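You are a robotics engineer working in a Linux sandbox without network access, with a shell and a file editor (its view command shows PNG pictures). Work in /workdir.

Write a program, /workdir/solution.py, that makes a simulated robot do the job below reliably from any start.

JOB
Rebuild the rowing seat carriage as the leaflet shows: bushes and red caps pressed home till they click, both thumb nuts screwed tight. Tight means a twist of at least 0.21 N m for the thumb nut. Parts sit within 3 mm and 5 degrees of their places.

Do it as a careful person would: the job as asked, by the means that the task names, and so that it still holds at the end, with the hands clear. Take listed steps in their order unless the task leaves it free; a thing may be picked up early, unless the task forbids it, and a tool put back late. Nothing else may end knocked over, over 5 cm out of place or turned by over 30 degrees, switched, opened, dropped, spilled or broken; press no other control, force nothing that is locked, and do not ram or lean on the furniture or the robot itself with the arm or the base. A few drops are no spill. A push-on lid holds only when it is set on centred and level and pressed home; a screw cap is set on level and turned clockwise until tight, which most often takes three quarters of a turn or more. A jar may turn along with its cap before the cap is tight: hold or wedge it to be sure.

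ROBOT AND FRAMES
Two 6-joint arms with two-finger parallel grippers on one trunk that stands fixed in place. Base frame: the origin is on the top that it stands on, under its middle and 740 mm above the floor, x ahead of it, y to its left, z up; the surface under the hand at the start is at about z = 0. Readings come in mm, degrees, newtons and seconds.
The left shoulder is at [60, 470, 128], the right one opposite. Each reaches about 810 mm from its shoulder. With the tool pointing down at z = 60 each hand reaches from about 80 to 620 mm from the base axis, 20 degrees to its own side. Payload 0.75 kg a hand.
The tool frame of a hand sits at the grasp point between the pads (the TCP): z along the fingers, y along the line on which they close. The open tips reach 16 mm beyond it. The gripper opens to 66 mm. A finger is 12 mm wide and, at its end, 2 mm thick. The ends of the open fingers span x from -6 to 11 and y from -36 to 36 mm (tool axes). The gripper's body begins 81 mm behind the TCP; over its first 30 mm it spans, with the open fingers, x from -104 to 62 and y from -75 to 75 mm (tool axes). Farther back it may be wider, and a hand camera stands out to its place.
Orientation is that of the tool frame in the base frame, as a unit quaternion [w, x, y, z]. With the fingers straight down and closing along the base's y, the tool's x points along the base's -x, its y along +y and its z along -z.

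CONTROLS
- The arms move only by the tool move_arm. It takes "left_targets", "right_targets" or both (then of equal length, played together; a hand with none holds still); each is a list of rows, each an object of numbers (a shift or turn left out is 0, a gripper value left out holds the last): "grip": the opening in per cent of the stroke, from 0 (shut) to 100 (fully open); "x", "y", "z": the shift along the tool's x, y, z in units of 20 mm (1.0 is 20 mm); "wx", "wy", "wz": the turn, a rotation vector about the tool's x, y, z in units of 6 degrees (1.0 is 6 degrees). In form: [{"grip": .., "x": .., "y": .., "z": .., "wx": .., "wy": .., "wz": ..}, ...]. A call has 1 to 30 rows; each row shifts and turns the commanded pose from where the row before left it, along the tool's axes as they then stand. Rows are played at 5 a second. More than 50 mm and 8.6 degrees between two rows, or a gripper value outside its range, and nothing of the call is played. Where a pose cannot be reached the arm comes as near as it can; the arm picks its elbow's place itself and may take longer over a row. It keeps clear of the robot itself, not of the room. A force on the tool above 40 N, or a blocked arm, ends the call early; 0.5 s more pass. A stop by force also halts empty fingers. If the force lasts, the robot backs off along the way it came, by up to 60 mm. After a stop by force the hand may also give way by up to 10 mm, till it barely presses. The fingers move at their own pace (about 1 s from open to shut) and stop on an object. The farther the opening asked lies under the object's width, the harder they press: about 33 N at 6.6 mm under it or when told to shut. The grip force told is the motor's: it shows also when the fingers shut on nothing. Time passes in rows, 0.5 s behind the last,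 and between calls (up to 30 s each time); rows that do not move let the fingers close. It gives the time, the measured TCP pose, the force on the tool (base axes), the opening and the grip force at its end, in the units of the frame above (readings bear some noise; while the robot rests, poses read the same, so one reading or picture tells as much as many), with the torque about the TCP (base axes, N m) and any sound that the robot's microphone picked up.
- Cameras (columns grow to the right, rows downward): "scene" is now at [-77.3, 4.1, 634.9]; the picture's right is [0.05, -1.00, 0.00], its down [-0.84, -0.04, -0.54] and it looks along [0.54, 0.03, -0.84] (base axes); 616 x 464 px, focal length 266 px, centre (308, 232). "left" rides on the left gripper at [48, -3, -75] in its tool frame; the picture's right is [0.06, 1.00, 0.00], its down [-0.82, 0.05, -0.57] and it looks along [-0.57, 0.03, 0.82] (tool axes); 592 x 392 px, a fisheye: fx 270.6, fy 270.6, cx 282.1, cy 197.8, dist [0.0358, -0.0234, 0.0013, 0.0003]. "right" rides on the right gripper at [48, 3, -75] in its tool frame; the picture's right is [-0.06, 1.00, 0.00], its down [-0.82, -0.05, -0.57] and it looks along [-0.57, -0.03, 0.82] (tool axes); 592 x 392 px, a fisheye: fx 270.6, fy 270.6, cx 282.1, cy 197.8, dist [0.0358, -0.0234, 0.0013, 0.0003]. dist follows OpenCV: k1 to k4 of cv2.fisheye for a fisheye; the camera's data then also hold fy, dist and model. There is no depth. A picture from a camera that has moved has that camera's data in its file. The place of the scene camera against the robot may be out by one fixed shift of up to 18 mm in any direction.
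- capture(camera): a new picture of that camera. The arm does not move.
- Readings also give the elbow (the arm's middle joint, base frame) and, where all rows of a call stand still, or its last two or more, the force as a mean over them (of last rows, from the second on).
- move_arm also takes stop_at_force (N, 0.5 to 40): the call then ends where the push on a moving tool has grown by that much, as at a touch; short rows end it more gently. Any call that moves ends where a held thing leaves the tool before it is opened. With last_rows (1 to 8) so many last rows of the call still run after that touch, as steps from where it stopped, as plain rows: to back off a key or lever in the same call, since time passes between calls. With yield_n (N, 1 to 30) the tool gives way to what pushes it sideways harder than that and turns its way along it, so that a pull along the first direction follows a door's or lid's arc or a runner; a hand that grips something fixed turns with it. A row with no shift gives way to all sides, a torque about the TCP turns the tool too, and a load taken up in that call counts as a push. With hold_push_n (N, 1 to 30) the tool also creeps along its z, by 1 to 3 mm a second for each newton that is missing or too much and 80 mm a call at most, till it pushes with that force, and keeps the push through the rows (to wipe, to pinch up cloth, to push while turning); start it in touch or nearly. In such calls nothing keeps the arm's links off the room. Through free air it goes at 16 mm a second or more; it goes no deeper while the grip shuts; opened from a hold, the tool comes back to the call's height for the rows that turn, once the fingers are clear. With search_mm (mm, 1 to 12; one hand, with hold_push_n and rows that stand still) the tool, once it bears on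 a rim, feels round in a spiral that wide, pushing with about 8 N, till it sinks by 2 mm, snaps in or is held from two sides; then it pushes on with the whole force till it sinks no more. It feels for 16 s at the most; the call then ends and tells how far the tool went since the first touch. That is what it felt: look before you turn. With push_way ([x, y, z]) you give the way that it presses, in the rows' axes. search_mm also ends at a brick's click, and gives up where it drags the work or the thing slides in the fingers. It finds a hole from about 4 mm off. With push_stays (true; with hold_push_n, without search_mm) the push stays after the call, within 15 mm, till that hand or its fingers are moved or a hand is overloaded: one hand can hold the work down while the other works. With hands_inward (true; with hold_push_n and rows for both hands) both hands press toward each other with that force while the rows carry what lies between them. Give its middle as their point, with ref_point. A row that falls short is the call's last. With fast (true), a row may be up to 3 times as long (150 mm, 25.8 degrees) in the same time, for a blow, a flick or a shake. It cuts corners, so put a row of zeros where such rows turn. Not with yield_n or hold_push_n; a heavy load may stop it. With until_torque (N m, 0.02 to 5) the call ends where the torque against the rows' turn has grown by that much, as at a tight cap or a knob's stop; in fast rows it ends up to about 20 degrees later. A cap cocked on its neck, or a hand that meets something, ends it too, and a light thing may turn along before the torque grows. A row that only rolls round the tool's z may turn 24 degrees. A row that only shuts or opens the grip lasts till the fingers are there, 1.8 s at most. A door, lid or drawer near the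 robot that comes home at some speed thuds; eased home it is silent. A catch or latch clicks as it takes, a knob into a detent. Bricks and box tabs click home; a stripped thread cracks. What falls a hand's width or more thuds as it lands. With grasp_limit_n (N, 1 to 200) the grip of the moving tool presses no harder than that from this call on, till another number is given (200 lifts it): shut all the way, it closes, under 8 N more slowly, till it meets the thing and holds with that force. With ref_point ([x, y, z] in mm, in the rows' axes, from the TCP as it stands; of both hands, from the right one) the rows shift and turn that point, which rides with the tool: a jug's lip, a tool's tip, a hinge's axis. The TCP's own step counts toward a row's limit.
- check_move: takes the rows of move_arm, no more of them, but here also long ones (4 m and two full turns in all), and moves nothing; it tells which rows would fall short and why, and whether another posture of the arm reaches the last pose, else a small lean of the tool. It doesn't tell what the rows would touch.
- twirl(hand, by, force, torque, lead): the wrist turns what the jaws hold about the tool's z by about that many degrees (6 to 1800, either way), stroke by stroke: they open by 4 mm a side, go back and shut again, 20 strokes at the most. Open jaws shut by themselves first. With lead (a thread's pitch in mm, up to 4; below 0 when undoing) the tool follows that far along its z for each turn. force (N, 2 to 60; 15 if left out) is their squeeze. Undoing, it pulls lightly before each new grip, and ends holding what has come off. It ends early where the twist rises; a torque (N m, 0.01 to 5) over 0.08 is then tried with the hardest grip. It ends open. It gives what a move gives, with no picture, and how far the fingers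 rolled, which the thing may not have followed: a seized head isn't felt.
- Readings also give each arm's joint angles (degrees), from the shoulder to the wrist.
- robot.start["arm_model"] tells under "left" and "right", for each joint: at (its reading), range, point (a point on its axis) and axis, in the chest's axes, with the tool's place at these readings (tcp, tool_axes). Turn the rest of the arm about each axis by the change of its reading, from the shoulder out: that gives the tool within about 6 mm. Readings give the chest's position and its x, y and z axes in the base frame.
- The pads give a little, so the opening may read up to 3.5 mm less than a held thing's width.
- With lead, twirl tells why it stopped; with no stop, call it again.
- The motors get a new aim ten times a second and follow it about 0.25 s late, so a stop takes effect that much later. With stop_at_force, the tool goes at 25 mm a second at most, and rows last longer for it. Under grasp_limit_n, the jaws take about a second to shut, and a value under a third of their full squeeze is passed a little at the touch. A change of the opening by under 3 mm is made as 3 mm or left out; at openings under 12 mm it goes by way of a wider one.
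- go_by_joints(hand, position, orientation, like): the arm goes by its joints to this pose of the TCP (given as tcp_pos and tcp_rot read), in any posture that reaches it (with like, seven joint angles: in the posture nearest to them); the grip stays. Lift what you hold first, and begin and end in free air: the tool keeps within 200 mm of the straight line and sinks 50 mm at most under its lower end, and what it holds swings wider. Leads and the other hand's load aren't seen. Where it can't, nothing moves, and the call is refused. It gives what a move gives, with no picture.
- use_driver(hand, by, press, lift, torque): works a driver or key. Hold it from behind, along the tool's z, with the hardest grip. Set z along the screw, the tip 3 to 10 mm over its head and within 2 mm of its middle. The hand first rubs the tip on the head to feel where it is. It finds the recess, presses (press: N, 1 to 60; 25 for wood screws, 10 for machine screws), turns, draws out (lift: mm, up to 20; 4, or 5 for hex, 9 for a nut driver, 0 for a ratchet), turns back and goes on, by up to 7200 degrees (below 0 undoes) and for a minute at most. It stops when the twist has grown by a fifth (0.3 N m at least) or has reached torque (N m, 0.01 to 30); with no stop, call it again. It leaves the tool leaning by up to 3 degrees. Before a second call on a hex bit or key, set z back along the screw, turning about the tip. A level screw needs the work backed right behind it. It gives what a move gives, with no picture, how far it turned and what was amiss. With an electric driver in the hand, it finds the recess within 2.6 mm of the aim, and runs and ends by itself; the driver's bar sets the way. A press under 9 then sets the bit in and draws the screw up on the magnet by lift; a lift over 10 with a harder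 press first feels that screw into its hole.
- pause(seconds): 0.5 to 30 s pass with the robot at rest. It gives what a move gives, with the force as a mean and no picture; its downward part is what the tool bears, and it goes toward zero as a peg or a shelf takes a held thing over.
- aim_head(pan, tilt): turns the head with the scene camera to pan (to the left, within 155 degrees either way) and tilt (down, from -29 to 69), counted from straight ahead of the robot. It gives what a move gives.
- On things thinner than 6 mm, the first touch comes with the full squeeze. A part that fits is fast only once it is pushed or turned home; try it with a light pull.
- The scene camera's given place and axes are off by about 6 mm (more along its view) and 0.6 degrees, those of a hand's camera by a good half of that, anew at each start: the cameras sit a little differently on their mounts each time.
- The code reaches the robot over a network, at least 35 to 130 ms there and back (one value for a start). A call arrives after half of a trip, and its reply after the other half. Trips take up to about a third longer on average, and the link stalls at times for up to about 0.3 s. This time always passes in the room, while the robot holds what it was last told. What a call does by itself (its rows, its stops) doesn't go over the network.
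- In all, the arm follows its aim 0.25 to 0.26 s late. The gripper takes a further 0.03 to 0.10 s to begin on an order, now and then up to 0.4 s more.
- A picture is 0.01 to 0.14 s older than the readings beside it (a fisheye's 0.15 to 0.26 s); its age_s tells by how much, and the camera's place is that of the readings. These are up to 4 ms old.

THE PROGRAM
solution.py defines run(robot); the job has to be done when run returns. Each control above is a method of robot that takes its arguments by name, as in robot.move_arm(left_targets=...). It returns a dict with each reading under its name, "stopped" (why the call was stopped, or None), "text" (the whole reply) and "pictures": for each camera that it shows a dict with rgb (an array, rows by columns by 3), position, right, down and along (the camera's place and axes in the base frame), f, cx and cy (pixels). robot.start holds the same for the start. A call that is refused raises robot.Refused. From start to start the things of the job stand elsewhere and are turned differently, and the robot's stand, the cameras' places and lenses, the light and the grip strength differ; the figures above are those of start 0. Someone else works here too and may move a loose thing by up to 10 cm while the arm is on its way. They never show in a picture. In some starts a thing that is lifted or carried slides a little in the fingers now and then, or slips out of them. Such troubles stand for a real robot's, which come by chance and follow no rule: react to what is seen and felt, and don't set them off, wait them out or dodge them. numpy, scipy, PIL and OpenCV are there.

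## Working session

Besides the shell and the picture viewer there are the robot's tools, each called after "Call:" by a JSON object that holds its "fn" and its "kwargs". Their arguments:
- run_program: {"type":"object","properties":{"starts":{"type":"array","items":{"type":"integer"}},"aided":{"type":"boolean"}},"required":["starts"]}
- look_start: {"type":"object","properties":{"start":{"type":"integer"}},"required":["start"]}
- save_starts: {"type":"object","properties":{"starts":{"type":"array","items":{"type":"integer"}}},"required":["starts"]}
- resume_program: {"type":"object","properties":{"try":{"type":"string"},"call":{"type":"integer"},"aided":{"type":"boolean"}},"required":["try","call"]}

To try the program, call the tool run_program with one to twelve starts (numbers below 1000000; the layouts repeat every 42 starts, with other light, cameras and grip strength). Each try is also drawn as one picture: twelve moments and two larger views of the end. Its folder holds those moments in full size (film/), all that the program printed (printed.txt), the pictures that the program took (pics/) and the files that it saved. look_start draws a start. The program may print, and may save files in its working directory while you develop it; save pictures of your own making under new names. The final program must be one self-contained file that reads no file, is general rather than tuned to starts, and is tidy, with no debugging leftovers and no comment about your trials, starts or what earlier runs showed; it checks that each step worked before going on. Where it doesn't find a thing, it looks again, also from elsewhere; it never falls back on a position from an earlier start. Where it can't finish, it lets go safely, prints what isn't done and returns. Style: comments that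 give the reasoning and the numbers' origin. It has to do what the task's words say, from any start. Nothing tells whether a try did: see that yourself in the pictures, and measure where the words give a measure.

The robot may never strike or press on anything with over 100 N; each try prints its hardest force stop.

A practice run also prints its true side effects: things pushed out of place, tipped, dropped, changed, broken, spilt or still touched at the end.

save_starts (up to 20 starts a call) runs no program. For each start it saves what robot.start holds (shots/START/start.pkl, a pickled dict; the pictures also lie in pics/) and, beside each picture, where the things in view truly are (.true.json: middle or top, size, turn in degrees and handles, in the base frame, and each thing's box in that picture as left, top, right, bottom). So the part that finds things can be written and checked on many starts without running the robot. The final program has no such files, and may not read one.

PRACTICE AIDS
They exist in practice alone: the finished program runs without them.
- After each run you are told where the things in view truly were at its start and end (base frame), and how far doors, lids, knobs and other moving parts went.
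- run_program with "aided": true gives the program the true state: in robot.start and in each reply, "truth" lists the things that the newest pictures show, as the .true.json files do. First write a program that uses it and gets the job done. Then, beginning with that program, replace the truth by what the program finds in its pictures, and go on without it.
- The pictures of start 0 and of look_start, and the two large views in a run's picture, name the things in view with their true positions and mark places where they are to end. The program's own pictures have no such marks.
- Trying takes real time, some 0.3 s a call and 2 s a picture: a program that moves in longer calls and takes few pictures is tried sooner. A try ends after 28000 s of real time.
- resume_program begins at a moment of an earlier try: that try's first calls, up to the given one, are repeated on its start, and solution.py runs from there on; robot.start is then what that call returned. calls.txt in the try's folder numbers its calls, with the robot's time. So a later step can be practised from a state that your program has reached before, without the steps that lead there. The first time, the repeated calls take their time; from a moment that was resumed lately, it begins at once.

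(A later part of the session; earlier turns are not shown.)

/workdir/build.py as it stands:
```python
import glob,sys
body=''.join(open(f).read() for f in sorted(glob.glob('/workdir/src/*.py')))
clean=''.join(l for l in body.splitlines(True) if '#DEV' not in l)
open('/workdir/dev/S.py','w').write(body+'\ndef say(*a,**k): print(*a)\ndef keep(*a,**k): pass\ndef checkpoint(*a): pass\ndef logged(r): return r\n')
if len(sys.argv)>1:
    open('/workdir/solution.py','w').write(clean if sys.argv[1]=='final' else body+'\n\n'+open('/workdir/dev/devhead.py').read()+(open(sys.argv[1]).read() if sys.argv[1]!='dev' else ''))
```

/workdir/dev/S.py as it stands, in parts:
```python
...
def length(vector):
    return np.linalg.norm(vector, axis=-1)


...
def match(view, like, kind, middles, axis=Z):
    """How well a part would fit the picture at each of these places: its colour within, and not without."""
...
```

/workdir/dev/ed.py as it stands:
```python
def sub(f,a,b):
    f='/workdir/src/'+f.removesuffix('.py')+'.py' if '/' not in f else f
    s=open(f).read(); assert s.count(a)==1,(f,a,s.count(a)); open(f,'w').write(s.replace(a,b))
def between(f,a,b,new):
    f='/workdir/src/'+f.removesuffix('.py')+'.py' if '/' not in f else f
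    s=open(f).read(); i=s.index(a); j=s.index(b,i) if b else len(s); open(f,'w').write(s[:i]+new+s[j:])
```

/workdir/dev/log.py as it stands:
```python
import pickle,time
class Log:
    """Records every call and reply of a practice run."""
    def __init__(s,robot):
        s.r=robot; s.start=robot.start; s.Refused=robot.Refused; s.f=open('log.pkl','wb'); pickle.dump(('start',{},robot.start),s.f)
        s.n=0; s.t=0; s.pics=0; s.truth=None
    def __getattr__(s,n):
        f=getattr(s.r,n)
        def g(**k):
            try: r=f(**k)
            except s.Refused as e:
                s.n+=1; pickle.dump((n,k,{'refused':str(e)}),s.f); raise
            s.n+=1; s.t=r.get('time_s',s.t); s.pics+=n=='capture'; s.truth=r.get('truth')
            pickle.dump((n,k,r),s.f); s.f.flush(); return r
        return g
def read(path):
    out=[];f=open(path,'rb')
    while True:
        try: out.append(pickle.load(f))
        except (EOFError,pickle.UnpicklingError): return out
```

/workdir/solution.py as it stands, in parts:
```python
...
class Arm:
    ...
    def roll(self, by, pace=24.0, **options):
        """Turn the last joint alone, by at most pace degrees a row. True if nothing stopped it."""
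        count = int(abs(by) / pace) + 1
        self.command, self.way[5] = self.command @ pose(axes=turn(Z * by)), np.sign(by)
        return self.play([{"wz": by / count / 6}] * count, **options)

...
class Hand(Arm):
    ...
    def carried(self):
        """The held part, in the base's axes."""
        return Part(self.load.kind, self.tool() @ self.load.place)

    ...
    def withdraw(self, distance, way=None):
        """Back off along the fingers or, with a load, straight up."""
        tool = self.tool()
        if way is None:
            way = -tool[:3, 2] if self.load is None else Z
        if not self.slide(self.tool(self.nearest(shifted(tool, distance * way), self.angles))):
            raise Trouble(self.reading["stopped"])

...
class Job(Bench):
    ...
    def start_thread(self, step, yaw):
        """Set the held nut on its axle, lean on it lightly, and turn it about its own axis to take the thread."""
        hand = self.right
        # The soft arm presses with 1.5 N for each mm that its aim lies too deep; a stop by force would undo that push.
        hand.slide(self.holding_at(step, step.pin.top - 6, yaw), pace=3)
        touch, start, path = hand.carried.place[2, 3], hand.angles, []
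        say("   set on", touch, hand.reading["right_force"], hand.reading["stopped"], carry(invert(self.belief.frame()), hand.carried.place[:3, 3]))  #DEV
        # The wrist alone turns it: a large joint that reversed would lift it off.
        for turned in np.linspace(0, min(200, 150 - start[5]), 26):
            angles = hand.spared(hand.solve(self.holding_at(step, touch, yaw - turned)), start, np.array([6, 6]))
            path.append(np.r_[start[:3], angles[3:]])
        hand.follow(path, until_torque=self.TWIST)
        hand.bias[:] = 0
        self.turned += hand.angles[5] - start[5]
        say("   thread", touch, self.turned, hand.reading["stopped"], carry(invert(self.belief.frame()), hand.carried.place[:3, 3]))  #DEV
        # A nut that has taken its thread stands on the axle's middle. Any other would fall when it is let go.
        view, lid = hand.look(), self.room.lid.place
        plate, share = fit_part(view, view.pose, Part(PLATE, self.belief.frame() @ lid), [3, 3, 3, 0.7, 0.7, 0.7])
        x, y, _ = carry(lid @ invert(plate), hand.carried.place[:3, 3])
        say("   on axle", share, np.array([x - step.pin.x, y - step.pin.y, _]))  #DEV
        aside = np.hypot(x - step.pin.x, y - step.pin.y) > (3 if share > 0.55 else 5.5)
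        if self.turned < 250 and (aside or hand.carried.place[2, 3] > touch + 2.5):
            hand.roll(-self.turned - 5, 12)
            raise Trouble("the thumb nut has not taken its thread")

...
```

```bash
cd /workdir; grep "STEP 11" -A 110 runs/029_start45/notes.txt | grep -v "sees\|candidate\|near\|loose\|settle\|tighten" | cut -c1-150 | head -50; cd dev; cat > t104.py <<'E'
# true and believed offset of the nut when it is set on
from replay import *
import sys,glob,re
for d in sorted(sum((glob.glob(f'/workdir/runs/{n}_start*') for n in sys.argv[1:]),[])):
    try: L=read(d+'/log.pkl'); notes=open(d+'/notes.txt').read().splitlines()
    except Exception as e: continue
    def nums(t): return [float(x) for x in re.findall(r'-?\d+\.\d*',t)]
    def things(i):
        for j in range(i,i-6,-1):
            T=L[j][2].get('truth') or []
            if any('thumb' in t['name'] for t in T): return T
        return []
    fr=None
    for i,l in enumerate(notes):
        m=re.match(r'\[(\d+) p\d+ t\d+\]\s+set on (.*)',l)
        if not m: continue
        n=int(m[1]); v=nums(m[2])[-3:]; side=np.sign(v[1])
        for j in range(n,0,-1):
            f=[t for t in L[j][2].get('truth') or [] if 'carriage' in t['name']]
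            if f: break
        c=np.array(f[0]['centre'][:2])+[13.3,70*side]
        def off(k):
            T=[t for t in things(k) if 'thumb' in t['name'] and length(np.array(t['centre'][:2])-c)<25]
            return (np.r_[np.array(T[0]['centre'][:2])-c,T[0]['centre'][2],T[0]['tilt']]).round(0) if T else None
        rest=[x for x in notes[i+1:i+6]]
        ax=[nums(x.split('on axle')[1]) for x in rest if 'on axle' in x]
        th=[nums(x.split('thread')[1])[-3:] for x in rest if '   thread' in x]
        print(d[-12:],n,'before',off(n-1),'set',off(n),'bel',(np.array(v[:2])-[13.5,70*side]).round(1),'after',off(n+1),'bel',(np.array(th[0][:2])-[13.5,70*side]).round(1) if th else '','seen',ax[0] if ax else '','FAIL' if any('not taken' in x for x in rest) else '')
E
python3 t104.py 027 029 032 > ../tmp/t104.txt; wc -l ../tmp/t104.txt; sed 's/\.\([] ]\)/\1/g; s/  */ /g; s/_start/\//' ../tmp/t104.txt | cut -c1-150
```

```text
[387 p91 t651] STEP 11 thumb nut
[395 p93 t662]    reach [-2.   0.5  0.8] [ 0.2 -1.1 -0.1] [-0.6, -0.5, 1.2] 
[396 p93 t663]    grip 28.50 32.80 [0.7, 0.3, 5.1]
[398 p94 t664]    load thumb nut 1.00 [ 1.8 -0.1 27.9] [  0.8  -0.1 -57.3] 28.50
[401 p95 t673]    load thumb nut 0.94 [ 1.8 -0.  27.8] [  0.6   0.  -57.3] 28.50
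[401 p95 t673]    frame right 1.00 56 [ 0.4 -1.6 -0.2 -0.  -0.1 -0.4]
[405 p95 t679]    set on 101.84 [0.3, -0.2, 10.0] None [ 14.   71.  101.8]
[406 p95 t685]    thread 101.84 199.80 None [ 18.4  67.4 102.2]
[407 p96 t685]    load thumb nut 0.61 [ 1.6 -0.2 28.2] [  0.6   0.  -57.3] 28.50
[407 p96 t685]    on axle 0.75 [  5.6  -2.7 100. ]
[408 p96 t691] TROUBLE the thumb nut has not taken its thread 
[410 p97 t692]    check 0.87 [  3.6  -0.6   8.4  -0.1   0.1 -15.8]
[410 p97 t692]    check 0.82 [  3.5  -0.6   8.6  -0.1   0.2 -15.4]
[411 p98 t692]    check 0.34 [ -0.3  -0.2  -0.6   0.   -0.  -10. ]
[411 p98 t692]    check 0.71 [  3.6  -0.6   8.6  -0.    0.1 -15.4]
[415 p98 t700]    reach [ 0.7 -1.4  1.1] [ 1.  -1.4  0.1] [0.1, 0.6, 0.8] 
[416 p98 t701]    grip 28.20 33.30 [1.6, 3.8, 4.8]
[417 p98 t702]    set on 102.97 [7.2, 9.1, 7.5] None [ 15.7  70.1 103. ]
[418 p98 t710]    thread 102.97 399.47 None [  7.6  67.7 103. ]
[419 p99 t710]    load thumb nut 0.16 [ 0.2 -0.2 23.8] [ -1.4  -0.  -57.3] 28.20
[419 p99 t710]    on axle 0.73 [ -6.7  -0.7 101.7]
[424 p99 t719]    stroke 679.60 True False 28.20 5.00
[429 p99 t730]    stroke 993.62 True False 28.20 6.00
[434 p99 t740]    stroke 1307.88 True False 28.20 5.00
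[443 p99 t759]    stroke 1622.22 True False 28.20 8.00
[457 p99 t780]    stroke 1874.71 False True 28.20 38.00
[460 p100 t782]    check 0.97 [ 0.2 -1.2  0.7 -0.  -0.   7.7]
[460 p100 t782]    check 0.92 [ 0.1 -1.1  1.2 -0.   0.   7.5]
[460 p100 t782] STEP 12 thumb nut
[465 p102 t792]    other -0.29 1.00 [-0.  0.  1.]
[469 p103 t799]    reach [-2.1  1.   0.4] [ 1.3 -0.2 -0.5] [1.0, 0.2, 0.7] 
[470 p103 t800]    grip 28.50 32.90 [0.5, 0.5, 3.0]
[472 p104 t801]    load thumb nut 1.00 [-0.2 -0.1 28.2] [  0.9  -0.1 -57.3] 28.50
[474 p105 t804]    load thumb nut 1.00 [-0.2  0.  28.4] [  0.6  -0.  -57.3] 28.50
[474 p105 t804]    frame right 0.88 67 [ 0.3 -0.4 -0.6  0.  -0.2  0.3]
[476 p105 t808]    set on 100.59 [-5.1, -2.7, 11.6] None [ 11.9 -70.3 100.6]
[477 p105 t815]    thread 100.59 191.96 None [ 11.7 -72.7  99.5]
[478 p106 t815]    load thumb nut 0.87 [ 0.  -0.1 27.9] [  0.3   0.  -57.3] 28.50
[478 p106 t815]    on axle 0.87 [-0.8 -0.6 98.6]
[485 p106 t829]    stroke 504.74 True False 28.50 4.00
[490 p106 t840]    stroke 818.71 True False 28.50 5.00
[495 p106 t850]    stroke 1132.56 True False 28.50 4.00
[501 p106 t862]    stroke 1445.75 True False 28.50 2.00
[518 p106 t886]    stroke 1740.51 False True 28.20 39.00
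[521 p107 t889]    check 0.98 [-1.9 -1.5  0.6 -0.   0.  15.5]
[521 p107 t889]    check 0.98 [-1.9 -1.4  1.  -0.   0.  15.5]
[521 p107 t889] STEP 13 push cap
[528 p109 t900]    reach [-0.2 -0.7  0.9] [-0.1 -1.4  0.4] [-0.3, 0.3, 0.9] 
[529 p109 t901]    grip 17.10 32.80 [0.0, 0.2, 5.8]
[531 p110 t903]    load push cap 1.00 [ 2.7 -0.1 19.3] [  1.2   0.1 -57.3] 17.10
80 ../tmp/t104.txt
/027/45 433 before [ 2 1 122 1] set [ 1 1 114 6] bel [-0.5 0.4] after [ -0 0 114 5] bel [-0.1 0.4] seen [0.79, 0.1, 0.1, 99.8] 
/027/45 512 before [ -0 -1 122 2] set [ -0 0 114 1] bel [-0.1 -0.3] after [ -0 0 113 0] bel [-1.4 -2.7] seen [0.95, -0.4, -1.0, 98.4] 
/027/53 429 before [ -0 2 121 0] set [ -1 2 114 1] bel [-1.2 0.4] after [ 5 -2 114 2] bel [ 6.3 -3 ] seen [0.86, 6.0, -2.8, 102.3] FAIL
/027/53 446 before [ 1 1 121 1] set [ 1 0 113 0] bel [-0.2 -1.7] after [ 1 0 113 0] bel [ 0.6 -2.3] seen [0.84, 0.5, -1.5, 98.8] 
/027/53 511 before [ 1 2 122 1] set [ -0 0 113 0] bel [-0.4 -1.2] after [ -0 0 113 0] bel [-1.3 -4.4] seen [0.86, -0.4, -1.8, 98.4] 
/027/56 470 before [ 2 1 124 1] set [ 3 2 114 0] bel [0.4 0.3] after [ 5 -3 114 2] bel [ 4.4 -3.5] seen [0.7, 5.7, -3.9, 100.4] FAIL
/027/56 486 before [ 1 0 118 2] set [ 2 0 114 2] bel [0.2 0.8] after [ -1 1 113 0] bel [ 4.8 -1.4] seen 
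/027/56 499 before [ -0 0 113 0] set [ -0 0 113 0] bel [-0.6 -0.3] after [ -0 1 113 0] bel [-3.2 0.4] seen [0.87, -2.9, -1.1, 98.0] FAIL
/027/56 531 before [ 3 0 120 2] set [ -0 0 113 0] bel [-1.6 1.6] after [ -0 0 113 0] bel [-1.5 -1.2] seen [0.89, -0.3, -0.3, 98.8] 
/027/56 630 before [ 2 0 120 2] set [ -0 0 113 0] bel [-0.6 1 ] after [ -0 0 113 0] bel [-0.8 -0.6] seen [0.85, 0.5, 0.2, 101.2] 
/027/57 406 before [ -0 1 121 1] set [ -0 0 113 0] bel [-0.5 -0.1] after [ -1 0 113 0] bel [1.2 0.6] seen [0.7, 0.8, 1.0, 100.0] 
/027/57 505 before [ -0 0 120 2] set [ -0 0 113 0] bel [0.3 0.1] after [ -0 0 113 0] bel [ 0.1 -1.8] seen [0.93, -0.4, 0.1, 98.4] 
/027/58 367 before [ -0 -1 121 0] set [ -0 0 113 0] bel [0.8 0.7] after [ -0 0 113 0] bel [2.6 0.6] seen [0.52, 3.0, 1.2, 101.2] 
/027/58 456 before [ -1 0 121 2] set [ -0 0 113 0] bel [ 1.1 -0.3] after [ -0 0 113 0] bel [ 0.6 -2.7] seen [0.92, -0.4, -1.3, 97.7] 
/027/59 424 before [ -0 1 120 2] set [ -0 0 113 0] bel [-1 0] after [ -0 0 113 0] bel [1.2 0.7] seen [0.8, 0.1, 0.3, 99.0] 
/027/59 493 before [ -0 1 119 3] set [ -0 0 113 0] bel [ 0.5 -0.7] after [ 1 1 113 0] bel [ 1.6 -1.9] seen [0.89, 0.2, 0.3, 99.0] 
/027/60 438 before [ 4 0 119 1] set [ -0 0 113 0] bel [-1.5 0.2] after [ -0 0 113 0] bel [1 0.8] seen [0.76, 0.5, 0.8, 98.6] 
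/027/60 509 before [ 2 -2 118 1] set [ -0 0 113 0] bel [-0.9 1.3] after [ -0 0 113 0] bel [-0.8 -0.8] seen [0.88, 0.8, 0.5, 101.2] 
/027/61 404 before [ 1 2 119 1] set [ 1 0 113 0] bel [ 1.1 -0.9] after [ 1 0 113 0] bel [ 1.7 -0.7] seen [0.55, 2.1, -0.7, 101.0] 
/027/61 470 before [ 1 2 122 2] set [ -0 0 113 0] bel [-1.3 -0.4] after [ -0 0 113 0] bel [-1.3 -4.4] seen [0.87, -0.5, -0.7, 99.2] 
/027/62 390 before [ 2 -2 122 2] set [ 4 -1 114 1] bel [1.4 1.5] after [ -0 0 113 0] bel [1.2 1.9] seen [0.68, 0.5, 0.9, 99.7] 
/027/62 466 before [ -1 -2 123 2] set [ -0 0 113 0] bel [0.4 1.1] after [ -0 0 113 0] bel [-0.5 -0.8] seen [0.84, 1.2, 0.2, 100.1] 
/027/63 387 before [ 1 0 119 2] set [ -0 0 113 0] bel [-0.2 -0.4] after [ -0 0 113 0] bel [2.2 0.3] seen [0.66, 1.0, -0.2, 100.1] 
/027/63 458 before [ -0 1 122 2] set [ -0 0 113 0] bel [ 0.2 -0.9] after [ -0 0 113 0] bel [ 0.2 -3.7] seen [0.89, -0.2, -1.6, 98.0] 
/027/64 389 before [ -1 0 119 2] set [ -0 0 113 0] bel [0.6 0.2] after [ -0 0 113 0] bel [1 1.7] seen [0.31, -3.5, 6.2, 96.4] FAIL
/027/64 407 before [ -1 1 119 1] set [ -0 0 113 0] bel [1.6 0.4] after [ -0 0 113 0] bel [ 1.9 -0.5] seen [0.8, 0.3, -1.0, 101.0] 
/027/64 473 before [ -1 3 119 2] set [ -0 0 113 0] bel [ 0.9 -1.8] after [ -0 1 113 0] bel [ 1 -2.4] seen [0.86, 0.1, -0.6, 98.4] 
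/029/45 405 before [ 2 2 120 0] set [ 2 3 114 0] bel [0.5 1 ] after [ 4 -1 114 3] bel [ 4.9 -2.6] seen [0.75, 5.6, -2.7, 100.0] FAIL
/029/45 417 before [ -0 1 113 0] set [ -0 0 113 0] bel [2.2 0.1] after [ -0 1 112 0] bel [-5.9 -2.3] seen [0.73, -6.7, -0.7, 101.7] 
/029/45 476 before [ 2 0 123 1] set [ -0 0 113 0] bel [-1.6 -0.3] after [ 1 1 113 0] bel [-1.8 -2.7] seen [0.87, -0.8, -0.6, 98.6] 
/029/48 441 before [ 1 0 120 0] set [ -0 0 113 0] bel [-0.9 -0.1] after [ -0 0 113 0] bel [2.3 1.1] seen [0.77, 1.9, -0.3, 99.4] 
/029/48 536 before [ -1 0 119 2] set [ -0 0 113 0] bel [0.6 0.2] after [ 1 0 113 0] bel [ 0.8 -0.5] seen [0.84, 0.1, 0.3, 98.9] 
/029/54 426 before [ 1 2 119 1] set [ 2 2 114 0] bel [0.6 0.3] after [ -0 0 113 0] bel [-0.2 -1.3] seen [0.76, -0.7, 0.0, 100.4] 
/029/54 489 before [ 1 1 118 1] set [ -0 0 113 0] bel [-0.3 -0.8] after [ 1 0 113 0] bel [-0.8 -3.4] seen [0.82, 0.2, -0.2, 98.8] 
/029/56 443 before [ 1 0 119 0] set [ -0 0 113 0] bel [-2 0.4] after [ -0 0 113 0] bel [-0.1 1 ] seen [0.78, 0.8, -0.8, 99.3] 
/029/56 536 before [ -0 -2 119 2] set [ -0 0 113 0] bel [-1 0.4] after [ -0 0 113 0] bel [-0.7 0.6] seen [0.9, 1.2, 1.2, 101.4] 
/029/62 389 before [ 2 0 123 2] set [ 2 0 114 2] bel [0.2 1.6] after [ -0 -1 113 0] bel [0.1 0.8] seen [0.73, 0.1, 0.3, 100.2] 
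/029/62 470 before [ -0 -2 121 2] set [ -0 0 113 0] bel [0.3 1.6] after [ 1 0 113 0] bel [ 0.6 -1.5] seen [0.79, -0.8, 2.4, 98.7] 
/029/66 382 before [ -0 -1 119 2] set [ -0 0 113 0] bel [-0.4 -0.3] after [ -1 0 113 0] bel [2.3 0.5] seen [0.82, 1.0, -0.1, 99.0] 
/029/66 451 before [ -0 2 121 2] set [ -0 0 113 0] bel [ 0.5 -0.4] after [ -0 0 113 0] bel [-0.3 -3.5] seen [0.86, 0.4, -0.7, 98.7] 
/029/67 674 before [ -0 1 119 2] set [ -0 0 113 0] bel [0.8 0 ] after [ -0 0 113 0] bel [2.3 0.4] seen [0.65, 1.9, 0.0, 101.1] 
/029/67 789 before [ -0 2 119 3] set [ 1 2 114 2] bel [0.9 0.5] after [ 1 2 114 2] bel [1 0] seen [0.76, 1.2, 6.6, 100.8] FAIL
/029/67 805 before [ -0 2 119 1] set [ -1 2 114 0] bel [-0.9 0.3] after [ -0 0 113 0] bel [ 1 -2.2] seen [0.86, 0.3, -0.7, 99.1] 
/029/68 411 before [ -0 1 120 1] set [ -0 0 113 0] bel [0.2 0.5] after [ -0 0 113 0] bel [1.4 0.7] seen [0.63, 1.6, -0.1, 100.1] 
/029/68 490 before [ -1 0 120 2] set [ -0 0 113 0] bel [1 0.3] after [ -0 0 113 0] bel [1.2 0.4] seen [0.69, -0.0, -0.6, 99.6] 
/029/69 427 before [ 1 -1 122 2] set [ -0 0 113 0] bel [-0.3 1.5] after [ -0 0 113 0] bel [1.6 1.6] seen [0.83, 0.9, 0.4, 98.0] 
/029/69 497 before [ -2 1 118 2] set [ -1 0 113 0] bel [1.6 0.2] after [ -0 0 113 0] bel [ 0.8 -1.7] seen [0.82, 1.4, -1.5, 101.0] 
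/029/70 465 before [ -0 -1 122 2] set [ -0 0 113 0] bel [-1 0.9] after [ -0 0 113 0] bel [1.3 1.2] seen [0.52, 2.0, 1.7, 99.1] 
/029/70 543 before [ -1 0 119 1] set [ -0 0 113 0] bel [0.7 0.3] after [ -0 0 113 0] bel [ 1.3 -1 ] seen [0.76, -0.4, 3.0, 99.4] 
/029/90 463 before [ 1 -1 120 3] set [ 1 0 114 6] bel [1.1 1.2] after [ -1 0 114 5] bel [1.4 1.6] seen [0.72, -1.5, 0.2, 100.8] 
/029/90 547 before [ -1 1 120 1] set [ -1 0 113 0] bel [ 0.8 -0.2] after [ -0 1 113 0] bel [ 1.4 -0.6] seen [0.8, 0.0, 1.1, 100.7] 
032/113 421 before [ 1 -1 123 0] set [ -0 0 114 5] bel [-1.2 0.1] after [ -0 0 113 0] bel [1.4 0.4] seen [0.81, 1.7, -0.3, 97.8] 
032/113 489 before [ -1 0 122 1] set [ -0 0 113 0] bel [ 1.2 -0.1] after [ -0 0 113 0] bel [ 0.5 -2.1] seen [0.89, -0.2, -1.2, 98.2] 
032/114 369 before [ -0 4 120 1] set [ -1 3 114 0] bel [-0.3 0.4] after [ -0 0 113 0] bel [ 2.7 -2.1] seen [0.58, 2.9, -1.7, 100.8] FAIL
032/114 386 before [ -0 3 122 1] set [ -0 0 113 1] bel [-0.1 -2.2] after [ -0 0 113 1] bel [ 1 -2.8] seen [0.86, 0.2, -0.9, 99.3] 
032/114 449 before [ 1 3 121 2] set [ 1 3 114 1] bel [-0.4 0.4] after [ -0 0 113 0] bel [-1.8 -4.4] seen [0.91, -0.9, -1.2, 99.1] 
032/115 433 before [ -2 1 120 2] set [ -1 2 114 2] bel [0.3 0.9] after [ -1 0 113 0] bel [ 2.7 -1 ] seen [0.55, 2.4, -0.5, 100.5] 
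032/115 496 before [ 1 2 121 2] set [ 1 2 114 1] bel [-0.1 0.8] after [ 1 1 113 0] bel [ 0.3 -1.8] seen [0.88, 0.6, 0.2, 100.2] 
032/116 409 before [ 2 -1 123 1] set [ -0 0 113 0] bel [-1.2 0.6] after [ -0 0 113 0] bel [1.5 1.3] seen [0.74, 0.7, 0.2, 100.1] 
032/116 495 before [ -0 -1 122 2] set [ -1 -1 113 0] bel [0.2 0.8] after [ -0 0 113 0] bel [ 0 -1.2] seen [0.78, -0.3, -0.1, 99.0] 
032/118 458 before [ 1 -2 121 1] set [ -0 0 113 0] bel [-2.3 1.4] after [ -0 0 113 0] bel [-0.8 1.1] seen [0.71, 0.1, 0.5, 99.2] 
032/118 514 before [ -1 -1 122 2] set [ -0 0 113 0] bel [0.8 0.2] after [ -1 0 113 0] bel [ 0.1 -2 ] seen [0.77, 1.9, -2.4, 102.2] FAIL
032/118 531 before [ -0 -1 120 2] set [ -0 0 113 0] bel [ 0.7 -0.3] after [ -0 0 113 0] bel [ 0.8 -1.1] seen [0.85, -0.0, 0.2, 99.0] 
032/119 429 before [ 1 0 123 0] set [ 1 0 114 6] bel [-0.5 -0.1] after [ -1 0 114 6] bel [-0.1 0.4] seen [0.84, 0.3, -1.2, 100.9] 
032/119 499 before [ -1 -1 119 1] set [ -0 0 113 0] bel [0.5 0.9] after [ -1 0 113 0] bel [-0.7 -1 ] seen [0.92, 1.0, -0.3, 101.1] 
032/120 363 before [ 2 0 122 2] set [ 2 0 114 2] bel [-0.1 -0.1] after [ -0 0 113 0] bel [-0.2 0.9] seen [0.78, -0.8, -0.1, 99.7] 
032/120 436 before [ -0 -2 120 2] set [ -0 0 113 0] bel [-0.3 1.2] after [ -0 0 113 0] bel [-0.3 0.6] seen [0.86, -0.1, 0.6, 98.6] 
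032/121 417 before [ -1 1 124 1] set [ -0 0 113 0] bel [ 1.4 -0.3] after [ -0 0 113 0] bel [2.3 0.2] seen [0.59, 3.6, -0.4, 98.7] FAIL
032/121 435 before [ -2 3 121 1] set [ -1 4 114 1] bel [0.5 1.4] after [ -0 1 113 0] bel [ 2 -2] seen [0.8, 0.7, -0.9, 99.6] 
032/121 500 before [ -0 2 121 2] set [ -0 1 114 4] bel [ 0.6 -0.8] after [ -0 0 113 0] bel [ 0.8 -3.8] seen [0.76, -1.1, -3.9, 99.3] FAIL
032/121 516 before [ -1 4 121 2] set [ -2 4 114 2] bel [-1.5 -0.1] after [ 8 1 114 1] bel [ 7.8 -3 ] seen [0.97, 5.9, -0.3, 100.7] FAIL
032/121 548 before [ -1 1 121 2] set [ 1 0 115 3] bel [ 1 -1.5] after [ 1 0 114 2] bel [ 0.7 -3.6] seen [0.92, -0.1, -1.4, 98.2] 
032/123 425 before [ 2 0 121 2] set [ -0 0 113 0] bel [-1.5 -0.4] after [ -0 0 113 0] bel [1 0.9] seen [0.65, 0.8, 0.1, 100.9] 
032/123 491 before [ -0 -1 119 2] set [ -0 0 113 0] bel [-0.3 0.9] after [ 1 0 113 0] bel [-0.2 -1.3] seen [0.86, 1.3, 0.2, 100.9] 
032/124 457 before [ 3 1 124 1] set [ -0 0 113 0] bel [-1.5 -0.1] after [ -0 0 113 0] bel [-1.5 0.1] seen [0.96, -1.3, -1.0, 99.5] 
032/124 533 before [ -0 -2 121 4] set [ 1 -2 114 5] bel [1 0.6] after [ -0 0 113 0] bel [-1 1.4] seen [0.84, -1.0, 0.4, 99.7] 
/032/85 362 before [ -0 2 119 2] set [ -0 2 114 1] bel [-0.4 -0.2] after [ -1 0 113 0] bel [ 1.8 -1.8] seen [0.78, 1.3, -0.7, 99.6] 
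/032/85 422 before [ 1 0 123 3] set [ -0 0 113 0] bel [-1.3 -0.8] after [ -0 0 113 0] bel [-0.7 -0.7] seen [0.68, -1.0, -0.4, 98.0] 
/032/86 396 before [ 2 0 122 1] set [ -0 0 113 0] bel [-1.3 0.7] after [ -0 0 113 0] bel [0.6 1 ] seen [0.65, 0.7, 0.2, 99.7] 
/032/86 461 before [ 1 0 119 2] set [ -0 0 113 0] bel [ 0 -0.2] after [ -0 0 113 0] bel [ 0.2 -1.9] seen [0.86, -0.5, -0.5, 98.6] 
```

```bash
cd /workdir/dev; python3 - <<'E'
from ed import *
sub('70_job','''        aside = np.hypot(x - step.pin.x, y - step.pin.y) > (3 if share > 0.55 else 5.5)
        if self.turned < 250 and (aside or hand.carried.place[2, 3] > touch + 2.5):
            hand.roll(-self.turned - 5, 12)
''','''        aside = np.hypot(x - step.pin.x, y - step.pin.y) > (4.3 if share > 0.55 else 5.5)
        if self.turned < 250 and (aside or hand.carried.place[2, 3] > touch + 2.5):
            # It is turned back in case it has caught after all, but with no push: that would walk it round the axle.
            hand.withdraw(2.5)
            hand.roll(-self.turned - 5, 12)
            self.turned = 0.0
''')
E
cd ..; python3 build.py dev; python3 -m py_compile solution.py; grep "STEP 13" -A 30 runs/032_start120/notes.txt | cut -c1-170 | head -24; grep "STEP 9" -A 30 runs/032_start85/notes.txt | cut -c1-170 | head -24;  grep "STEP 4" -A 40 runs/032_start120/notes.txt | cut -c1-170 | head -32
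```

```text
[493 p98 t816] STEP 13 push cap
[493 p98 t816] candidate push cap 3.90 right [ 174.5 -396.8    8. ] [0. 0. 1.] 1.00 32.67 -12
[496 p99 t823]    sees push cap [ 173.5 -395.2    8. ] 0 0.96;
[496 p99 t823] candidate push cap -4.39 right [ 173.5 -395.2    8. ] [0. 0. 1.] 0.96 33.43 -12
[498 p100 t825]    near 1.00 [ 0.3  0.5  1.  -0.  -0.1 -0. ]
[499 p100 t827]    settle [ 0.6 -0.6 -0.3] [-0.2 -0.6  0. ]
[500 p100 t828] TROUBLE the arm is in its own way 
[505 p101 t834] loose push cap [ 175. -396.] 0 1.00;
[505 p101 t834] candidate push cap 22.26 right [ 175.2 -396.     8. ] [0. 0. 1.] 1.00 2.76 -24
[507 p102 t838]    sees push cap [ 173.5 -396.     8. ] 0 0.99;
[507 p102 t838] candidate push cap 14.26 right [ 173.5 -396.     8. ] [0. 0. 1.] 0.99 3.16 -24
[509 p103 t840]    near 1.00 [0.8 0.6 0.8 0.  0.1 0. ]
[510 p103 t842]    settle [ 1.5  1.1 -0.1] [-0.8 -0.9  0.3]
[511 p103 t843]    settle [ 0.7 -0.1  0.7] [-1.2 -0.7  0.1]
[512 p103 t845]    reach [-0.8  0.5 -0.3] [-0.6 -1.8 -0.1] [-0.1, -1.0, 1.5] 
[513 p103 t846]    grip 17.10 33.10 [1.4, 0.0, 3.7]
[515 p104 t848]    load push cap 1.00 [-1.1 -0.  20.2] [ 24.8  -0.1 -51.7] 17.10
[515 p104 t848] hand over 0.63 (array([ 220., -340.,    0.]), 330)
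[517 p105 t850]    load push cap 1.00 [-1.2 -0.  20.3] [ 24.8  -0.1 -51.7] 17.10
[518 p105 t853]    reach [ 0.5  0.8 -8.1] [ 0.2 -1.6  0.3] [0.1, 0.0, 0.6] stopp
[520 p105 t855] candidate push cap 0.08 right [ 219.7 -340.8    8. ] [0. 0. 1.] 1.00 39.02 0
[523 p106 t860]    sees push cap [ 220.  -341.5    8. ] 0 0.98;
[523 p106 t860] candidate push cap -7.99 right [ 220.  -341.5    8. ] [0. 0. 1.] 0.98 38.81 0
[525 p107 t862]    near 0.98 [-0.3  0.5  0.2  0.  -0.1 -0. ]
[270 p67 t471] STEP 9 spacer sleeve
[270 p67 t471] candidate spacer sleeve 3.07 left [490.5 128.   20. ] [0. 0. 1.] 0.36 -23.46 0
[273 p68 t480]    sees spacer sleeve [488.8 128.   20. ] 0 0.38;
[273 p68 t480] candidate spacer sleeve -4.95 left [488.8 128.   20. ] [0. 0. 1.] 0.38 -23.58 0
[275 p69 t482]    near 0.21 [ 3.6 -1.   0.1  0.1  0.  -0. ]
[275 p69 t482] candidate spacer sleeve 23.20 left [488.8 128.   20. ] [0. 0. 1.] 0.38 6.42 0
[277 p70 t485]    sees spacer sleeve [482.2 130.5  20. ] 0 0.72; spacer sleeve [404. 268.  20.] 0 0.20;
[277 p70 t485] candidate spacer sleeve 15.15 left [482.2 130.5  20. ] [0. 0. 1.] 0.72 6.20 0
[279 p71 t487]    near 0.98 [ 0.2 -0.8 -0.1 -0.1 -0.2  0. ]
[280 p71 t489]    settle [ 2.   0.8 -0.5] [ 0.6 -0.8 -0.1]
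[281 p71 t490]    settle [-0.7  0.1  0.9] [0.4 0.1 0.3]
[282 p71 t492]    reach [ 0.4  0.6 -0.7] [-0.2 -1.2  0.2] [-2.6, 1.9, 0.0] 
[283 p71 t493]    grip 15.00 32.80 [-3.0, 4.1, 0.4]
[285 p72 t495]    load spacer sleeve 0.91 [-0.2  0.  35.6] [  2.7  -0.  -57.2] 15.00
[285 p72 t495] hand over 0.71 (array([360., -20.,   0.]), 60)
[287 p73 t499]    load spacer sleeve 0.84 [-0.3  0.1 37.4] [  2.2  -0.  -57.3] 15.00
[288 p73 t500]    reach [ -0.    1.2 -20.7] [ 0.3 -0.5 -0.2] [-0.8, 1.1, -0.2] stopp
[289 p73 t501]    reach [  0.2   2.5 -21.8] [ 0.2 -0.3 -0.1] [2.7, -4.7, 0.1] stopp
[289 p73 t501] TROUBLE something is in the way of the spacer sleeve 
[293 p74 t508] loose side plate [ 420. -508.] 0 1.00; push cap [ 286. -468.] 0 1.00; thumb nut [ 225. -532.] 0 1.00; push cap [ 224. -370.] 0 1.00; thumb nut [ 435. -191.
[294 p75 t508]    load spacer sleeve 0.75 [-0.4 -0.1 38. ] [  1.7   0.2 -57.3] 15.00
[294 p75 t508] hand over 0.04 (array([260.,   0.,   0.]), 300)
[296 p76 t514]    load spacer sleeve 0.83 [ 0.   0.  36.6] [  2.6  -0.4 -57.2] 15.00
[297 p76 t516]    reach [ 1.3 -1.7 -8.5] [-1.4  0.1  0.2] [-2.4, 4.7, 0.2] stopp
[139 p36 t253] STEP 4 bronze bush
[139 p36 t253] candidate bronze bush 0.16 right [143.2 -98.5   8. ] [0. 0. 1.] 0.88 122.39 0
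[142 p37 t256]    sees bronze bush [139.2 -97.5   8. ] 0 0.99; thumb nut [ 65.5 -84.   12.5] 0 0.58;
[142 p37 t256] candidate bronze bush -7.90 right [139.2 -97.5   8. ] [0. 0. 1.] 0.99 78.01 0
[144 p38 t259]    near 0.74 [-0.1  0.9  1.   0.  -0.  -0. ]
[145 p38 t261]    settle [-1.1  0.7  0.2] [-0.   0.4 -0. ]
[146 p38 t263]    reach [ 2.1  0.2 -0. ] [ 0.9 -0.4 -0.1] [0.3, 0.6, 1.1] 
[147 p38 t264]    grip 27.20 33.20 [-0.8, -1.6, 1.9]
[149 p39 t265]    load bronze bush 0.86 [-0.1 -0.1 24.3] [  0.3   0.2 -57.3] 27.20
[151 p40 t271]    load bronze bush 0.92 [ 0.8 -0.1 29.5] [  0.8  -0.  -57.3] 26.60
[151 p40 t271]    frame right 0.97 72 [-0.1  0.7 -0.1 -0.  -0.1  0.1]
[152 p40 t273]    settle [ 0.4 -0.6  0.1] [0.2 0.3 0.1]
[153 p40 t274]    settle [0.8 0.5 0.5] [0.2 0.3 0.1]
[154 p40 t275]    settle [-0.4  0.4  0.4] [ 0.1  0.7 -0.4]
[155 p40 t277]    reach [ -0.2  -0.5 -10.4] [ 0.8  0.  -0.1] [-0.7, -1.3, 0.8] stopp
[155 p40 t277] TROUBLE the bronze bush has slipped from the fingers 
[158 p41 t280]    check 0.67 [-0.5 -0.2 -0.5 -0.  -0.  -0. ]
[158 p41 t280]    check 0.60 [-0.5 -0.6 -0.9  0.  -0.  -0. ]
[161 p41 t284]    settle [-0.6  0.5  0.9] [0.1 0.2 0. ]
[162 p41 t285]    settle [-0.1  1.2  2. ] [ 0.4 -0.1  0.1]
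[163 p41 t287]    settle [1.3 0.4 2.1] [ 0.2 -0.5  0.2]
[164 p41 t288]    settle [-0.1 -0.2  2.9] [ 0.  -0.1 -0.3]
[165 p41 t291]    bear 29.00 True [-0.7, -1.6, 0.1]  [-0.4  0.3 -0.6  0.7 -0.6  0.3]
[168 p42 t294]    check 0.70 [-0.3 -0.1 -0.9  0.   0.   0. ]
[168 p42 t294]    check 0.68 [-0.3  0.1 -0.2  0.   0.   0. ]
[168 p42 t294] STEP 5 bronze bush
[168 p42 t294] candidate bronze bush 3.60 left [304.  240.8   8. ] [0. 0. 1.] 0.91 -148.21 0
[171 p43 t306]    sees bronze bush [302.5 239.2   8. ] 0 0.98; bronze bush [ 442.2 -438.2    8. ] 0 0.37; bronze bush [334.5 306.5   8. ] 0 0.24; bronze bush [446.2 458.2
[171 p43 t306] candidate bronze bush -4.75 left [302.5 239.2   8. ] [0. 0. 1.] 0.98 -73.58 0
[173 p44 t310]    other 0.79 0.31 [-0. -0. -1.]
[173 p44 t310]    near 0.79 [-0.  -1.7 -2.9 -0.   0.  -0. ]
[174 p44 t312]    settle [-1.  -0.4  0.6] [-0.1  0.2 -0.4]
```

View /workdir/runs/032_start121/film.png

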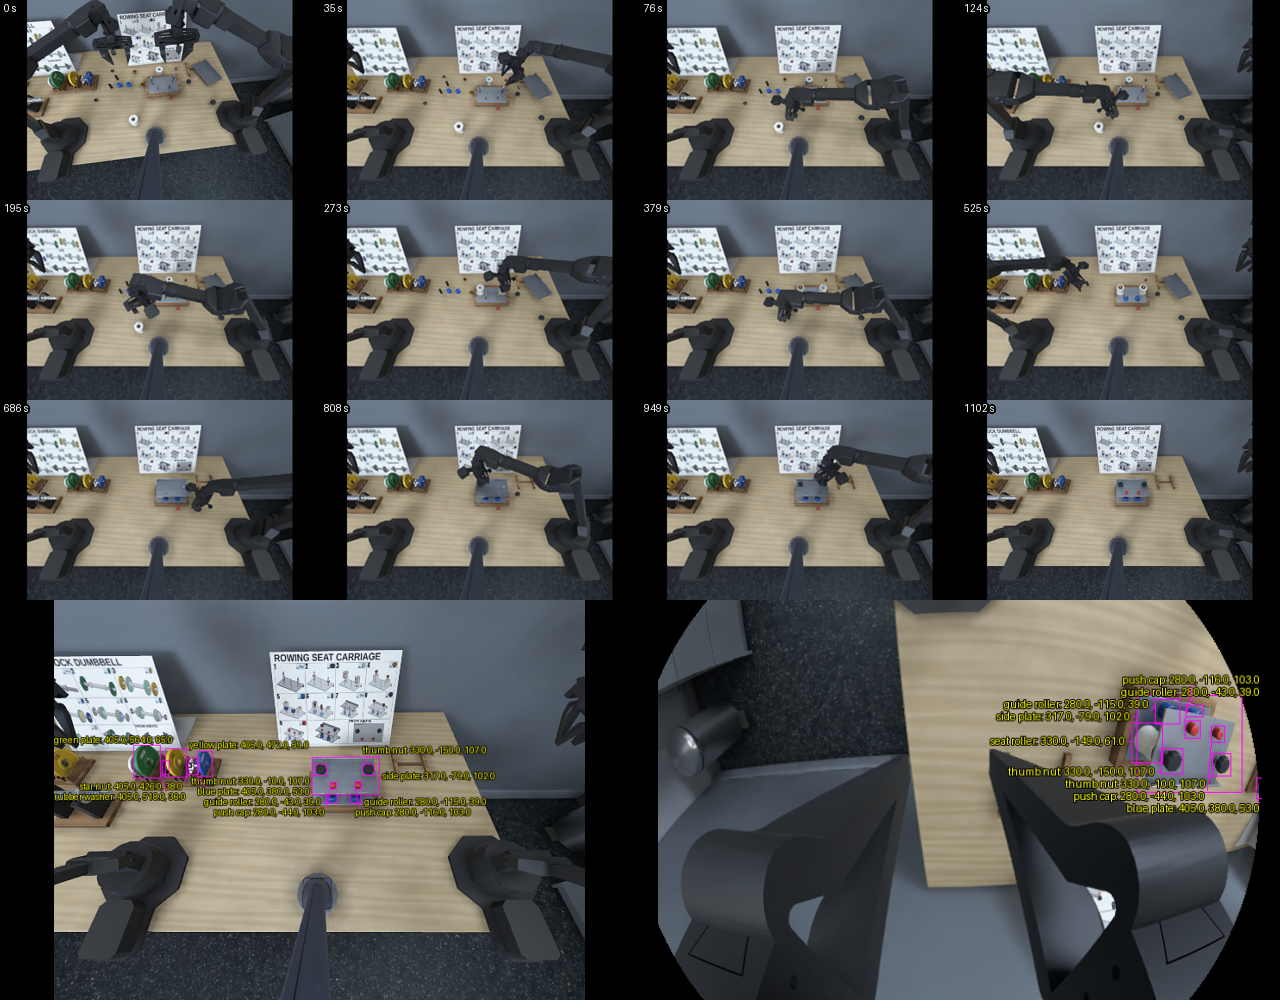

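```bash
cd /workdir; ls; ls src; wc -l src/*; cat build.py; ls runs | tail -5; df -h . | tail -1
```

```text
__pycache__
build.py
dev
pics
runs
shots
solution.py
src
src_ctx3
src_run020
src_run023
src_run024
src_run025
src_run027
src_run029
start0
tmp
10_base.py
20_view.py
30_arm.py
40_things.py
45_parts.py
47_plate.py
50_room.py
60_hand.py
70_job.py
    91 src/10_base.py
   212 src/20_view.py
   430 src/30_arm.py
    91 src/40_things.py
   226 src/45_parts.py
    68 src/47_plate.py
   233 src/50_room.py
   404 src/60_hand.py
   644 src/70_job.py
  2399 total
import glob,sys
body=''.join(open(f).read() for f in sorted(glob.glob('/workdir/src/*.py')))
clean=''.join(l for l in body.splitlines(True) if '#DEV' not in l)
open('/workdir/dev/S.py','w').write(body+'\ndef say(*a,**k): print(*a)\ndef keep(*a,**k): pass\ndef checkpoint(*a): pass\ndef logged(r): return r\n')
if len(sys.argv)>1:
    open('/workdir/solution.py','w').write(clean if sys.argv[1]=='final' else body+'\n\n'+open('/workdir/dev/devhead.py').read()+(open(sys.argv[1]).read() if sys.argv[1]!='dev' else ''))
032_start121
032_start123
032_start124
032_start85
032_start86
/dev/vda        252G   20G   62G  24% /
```

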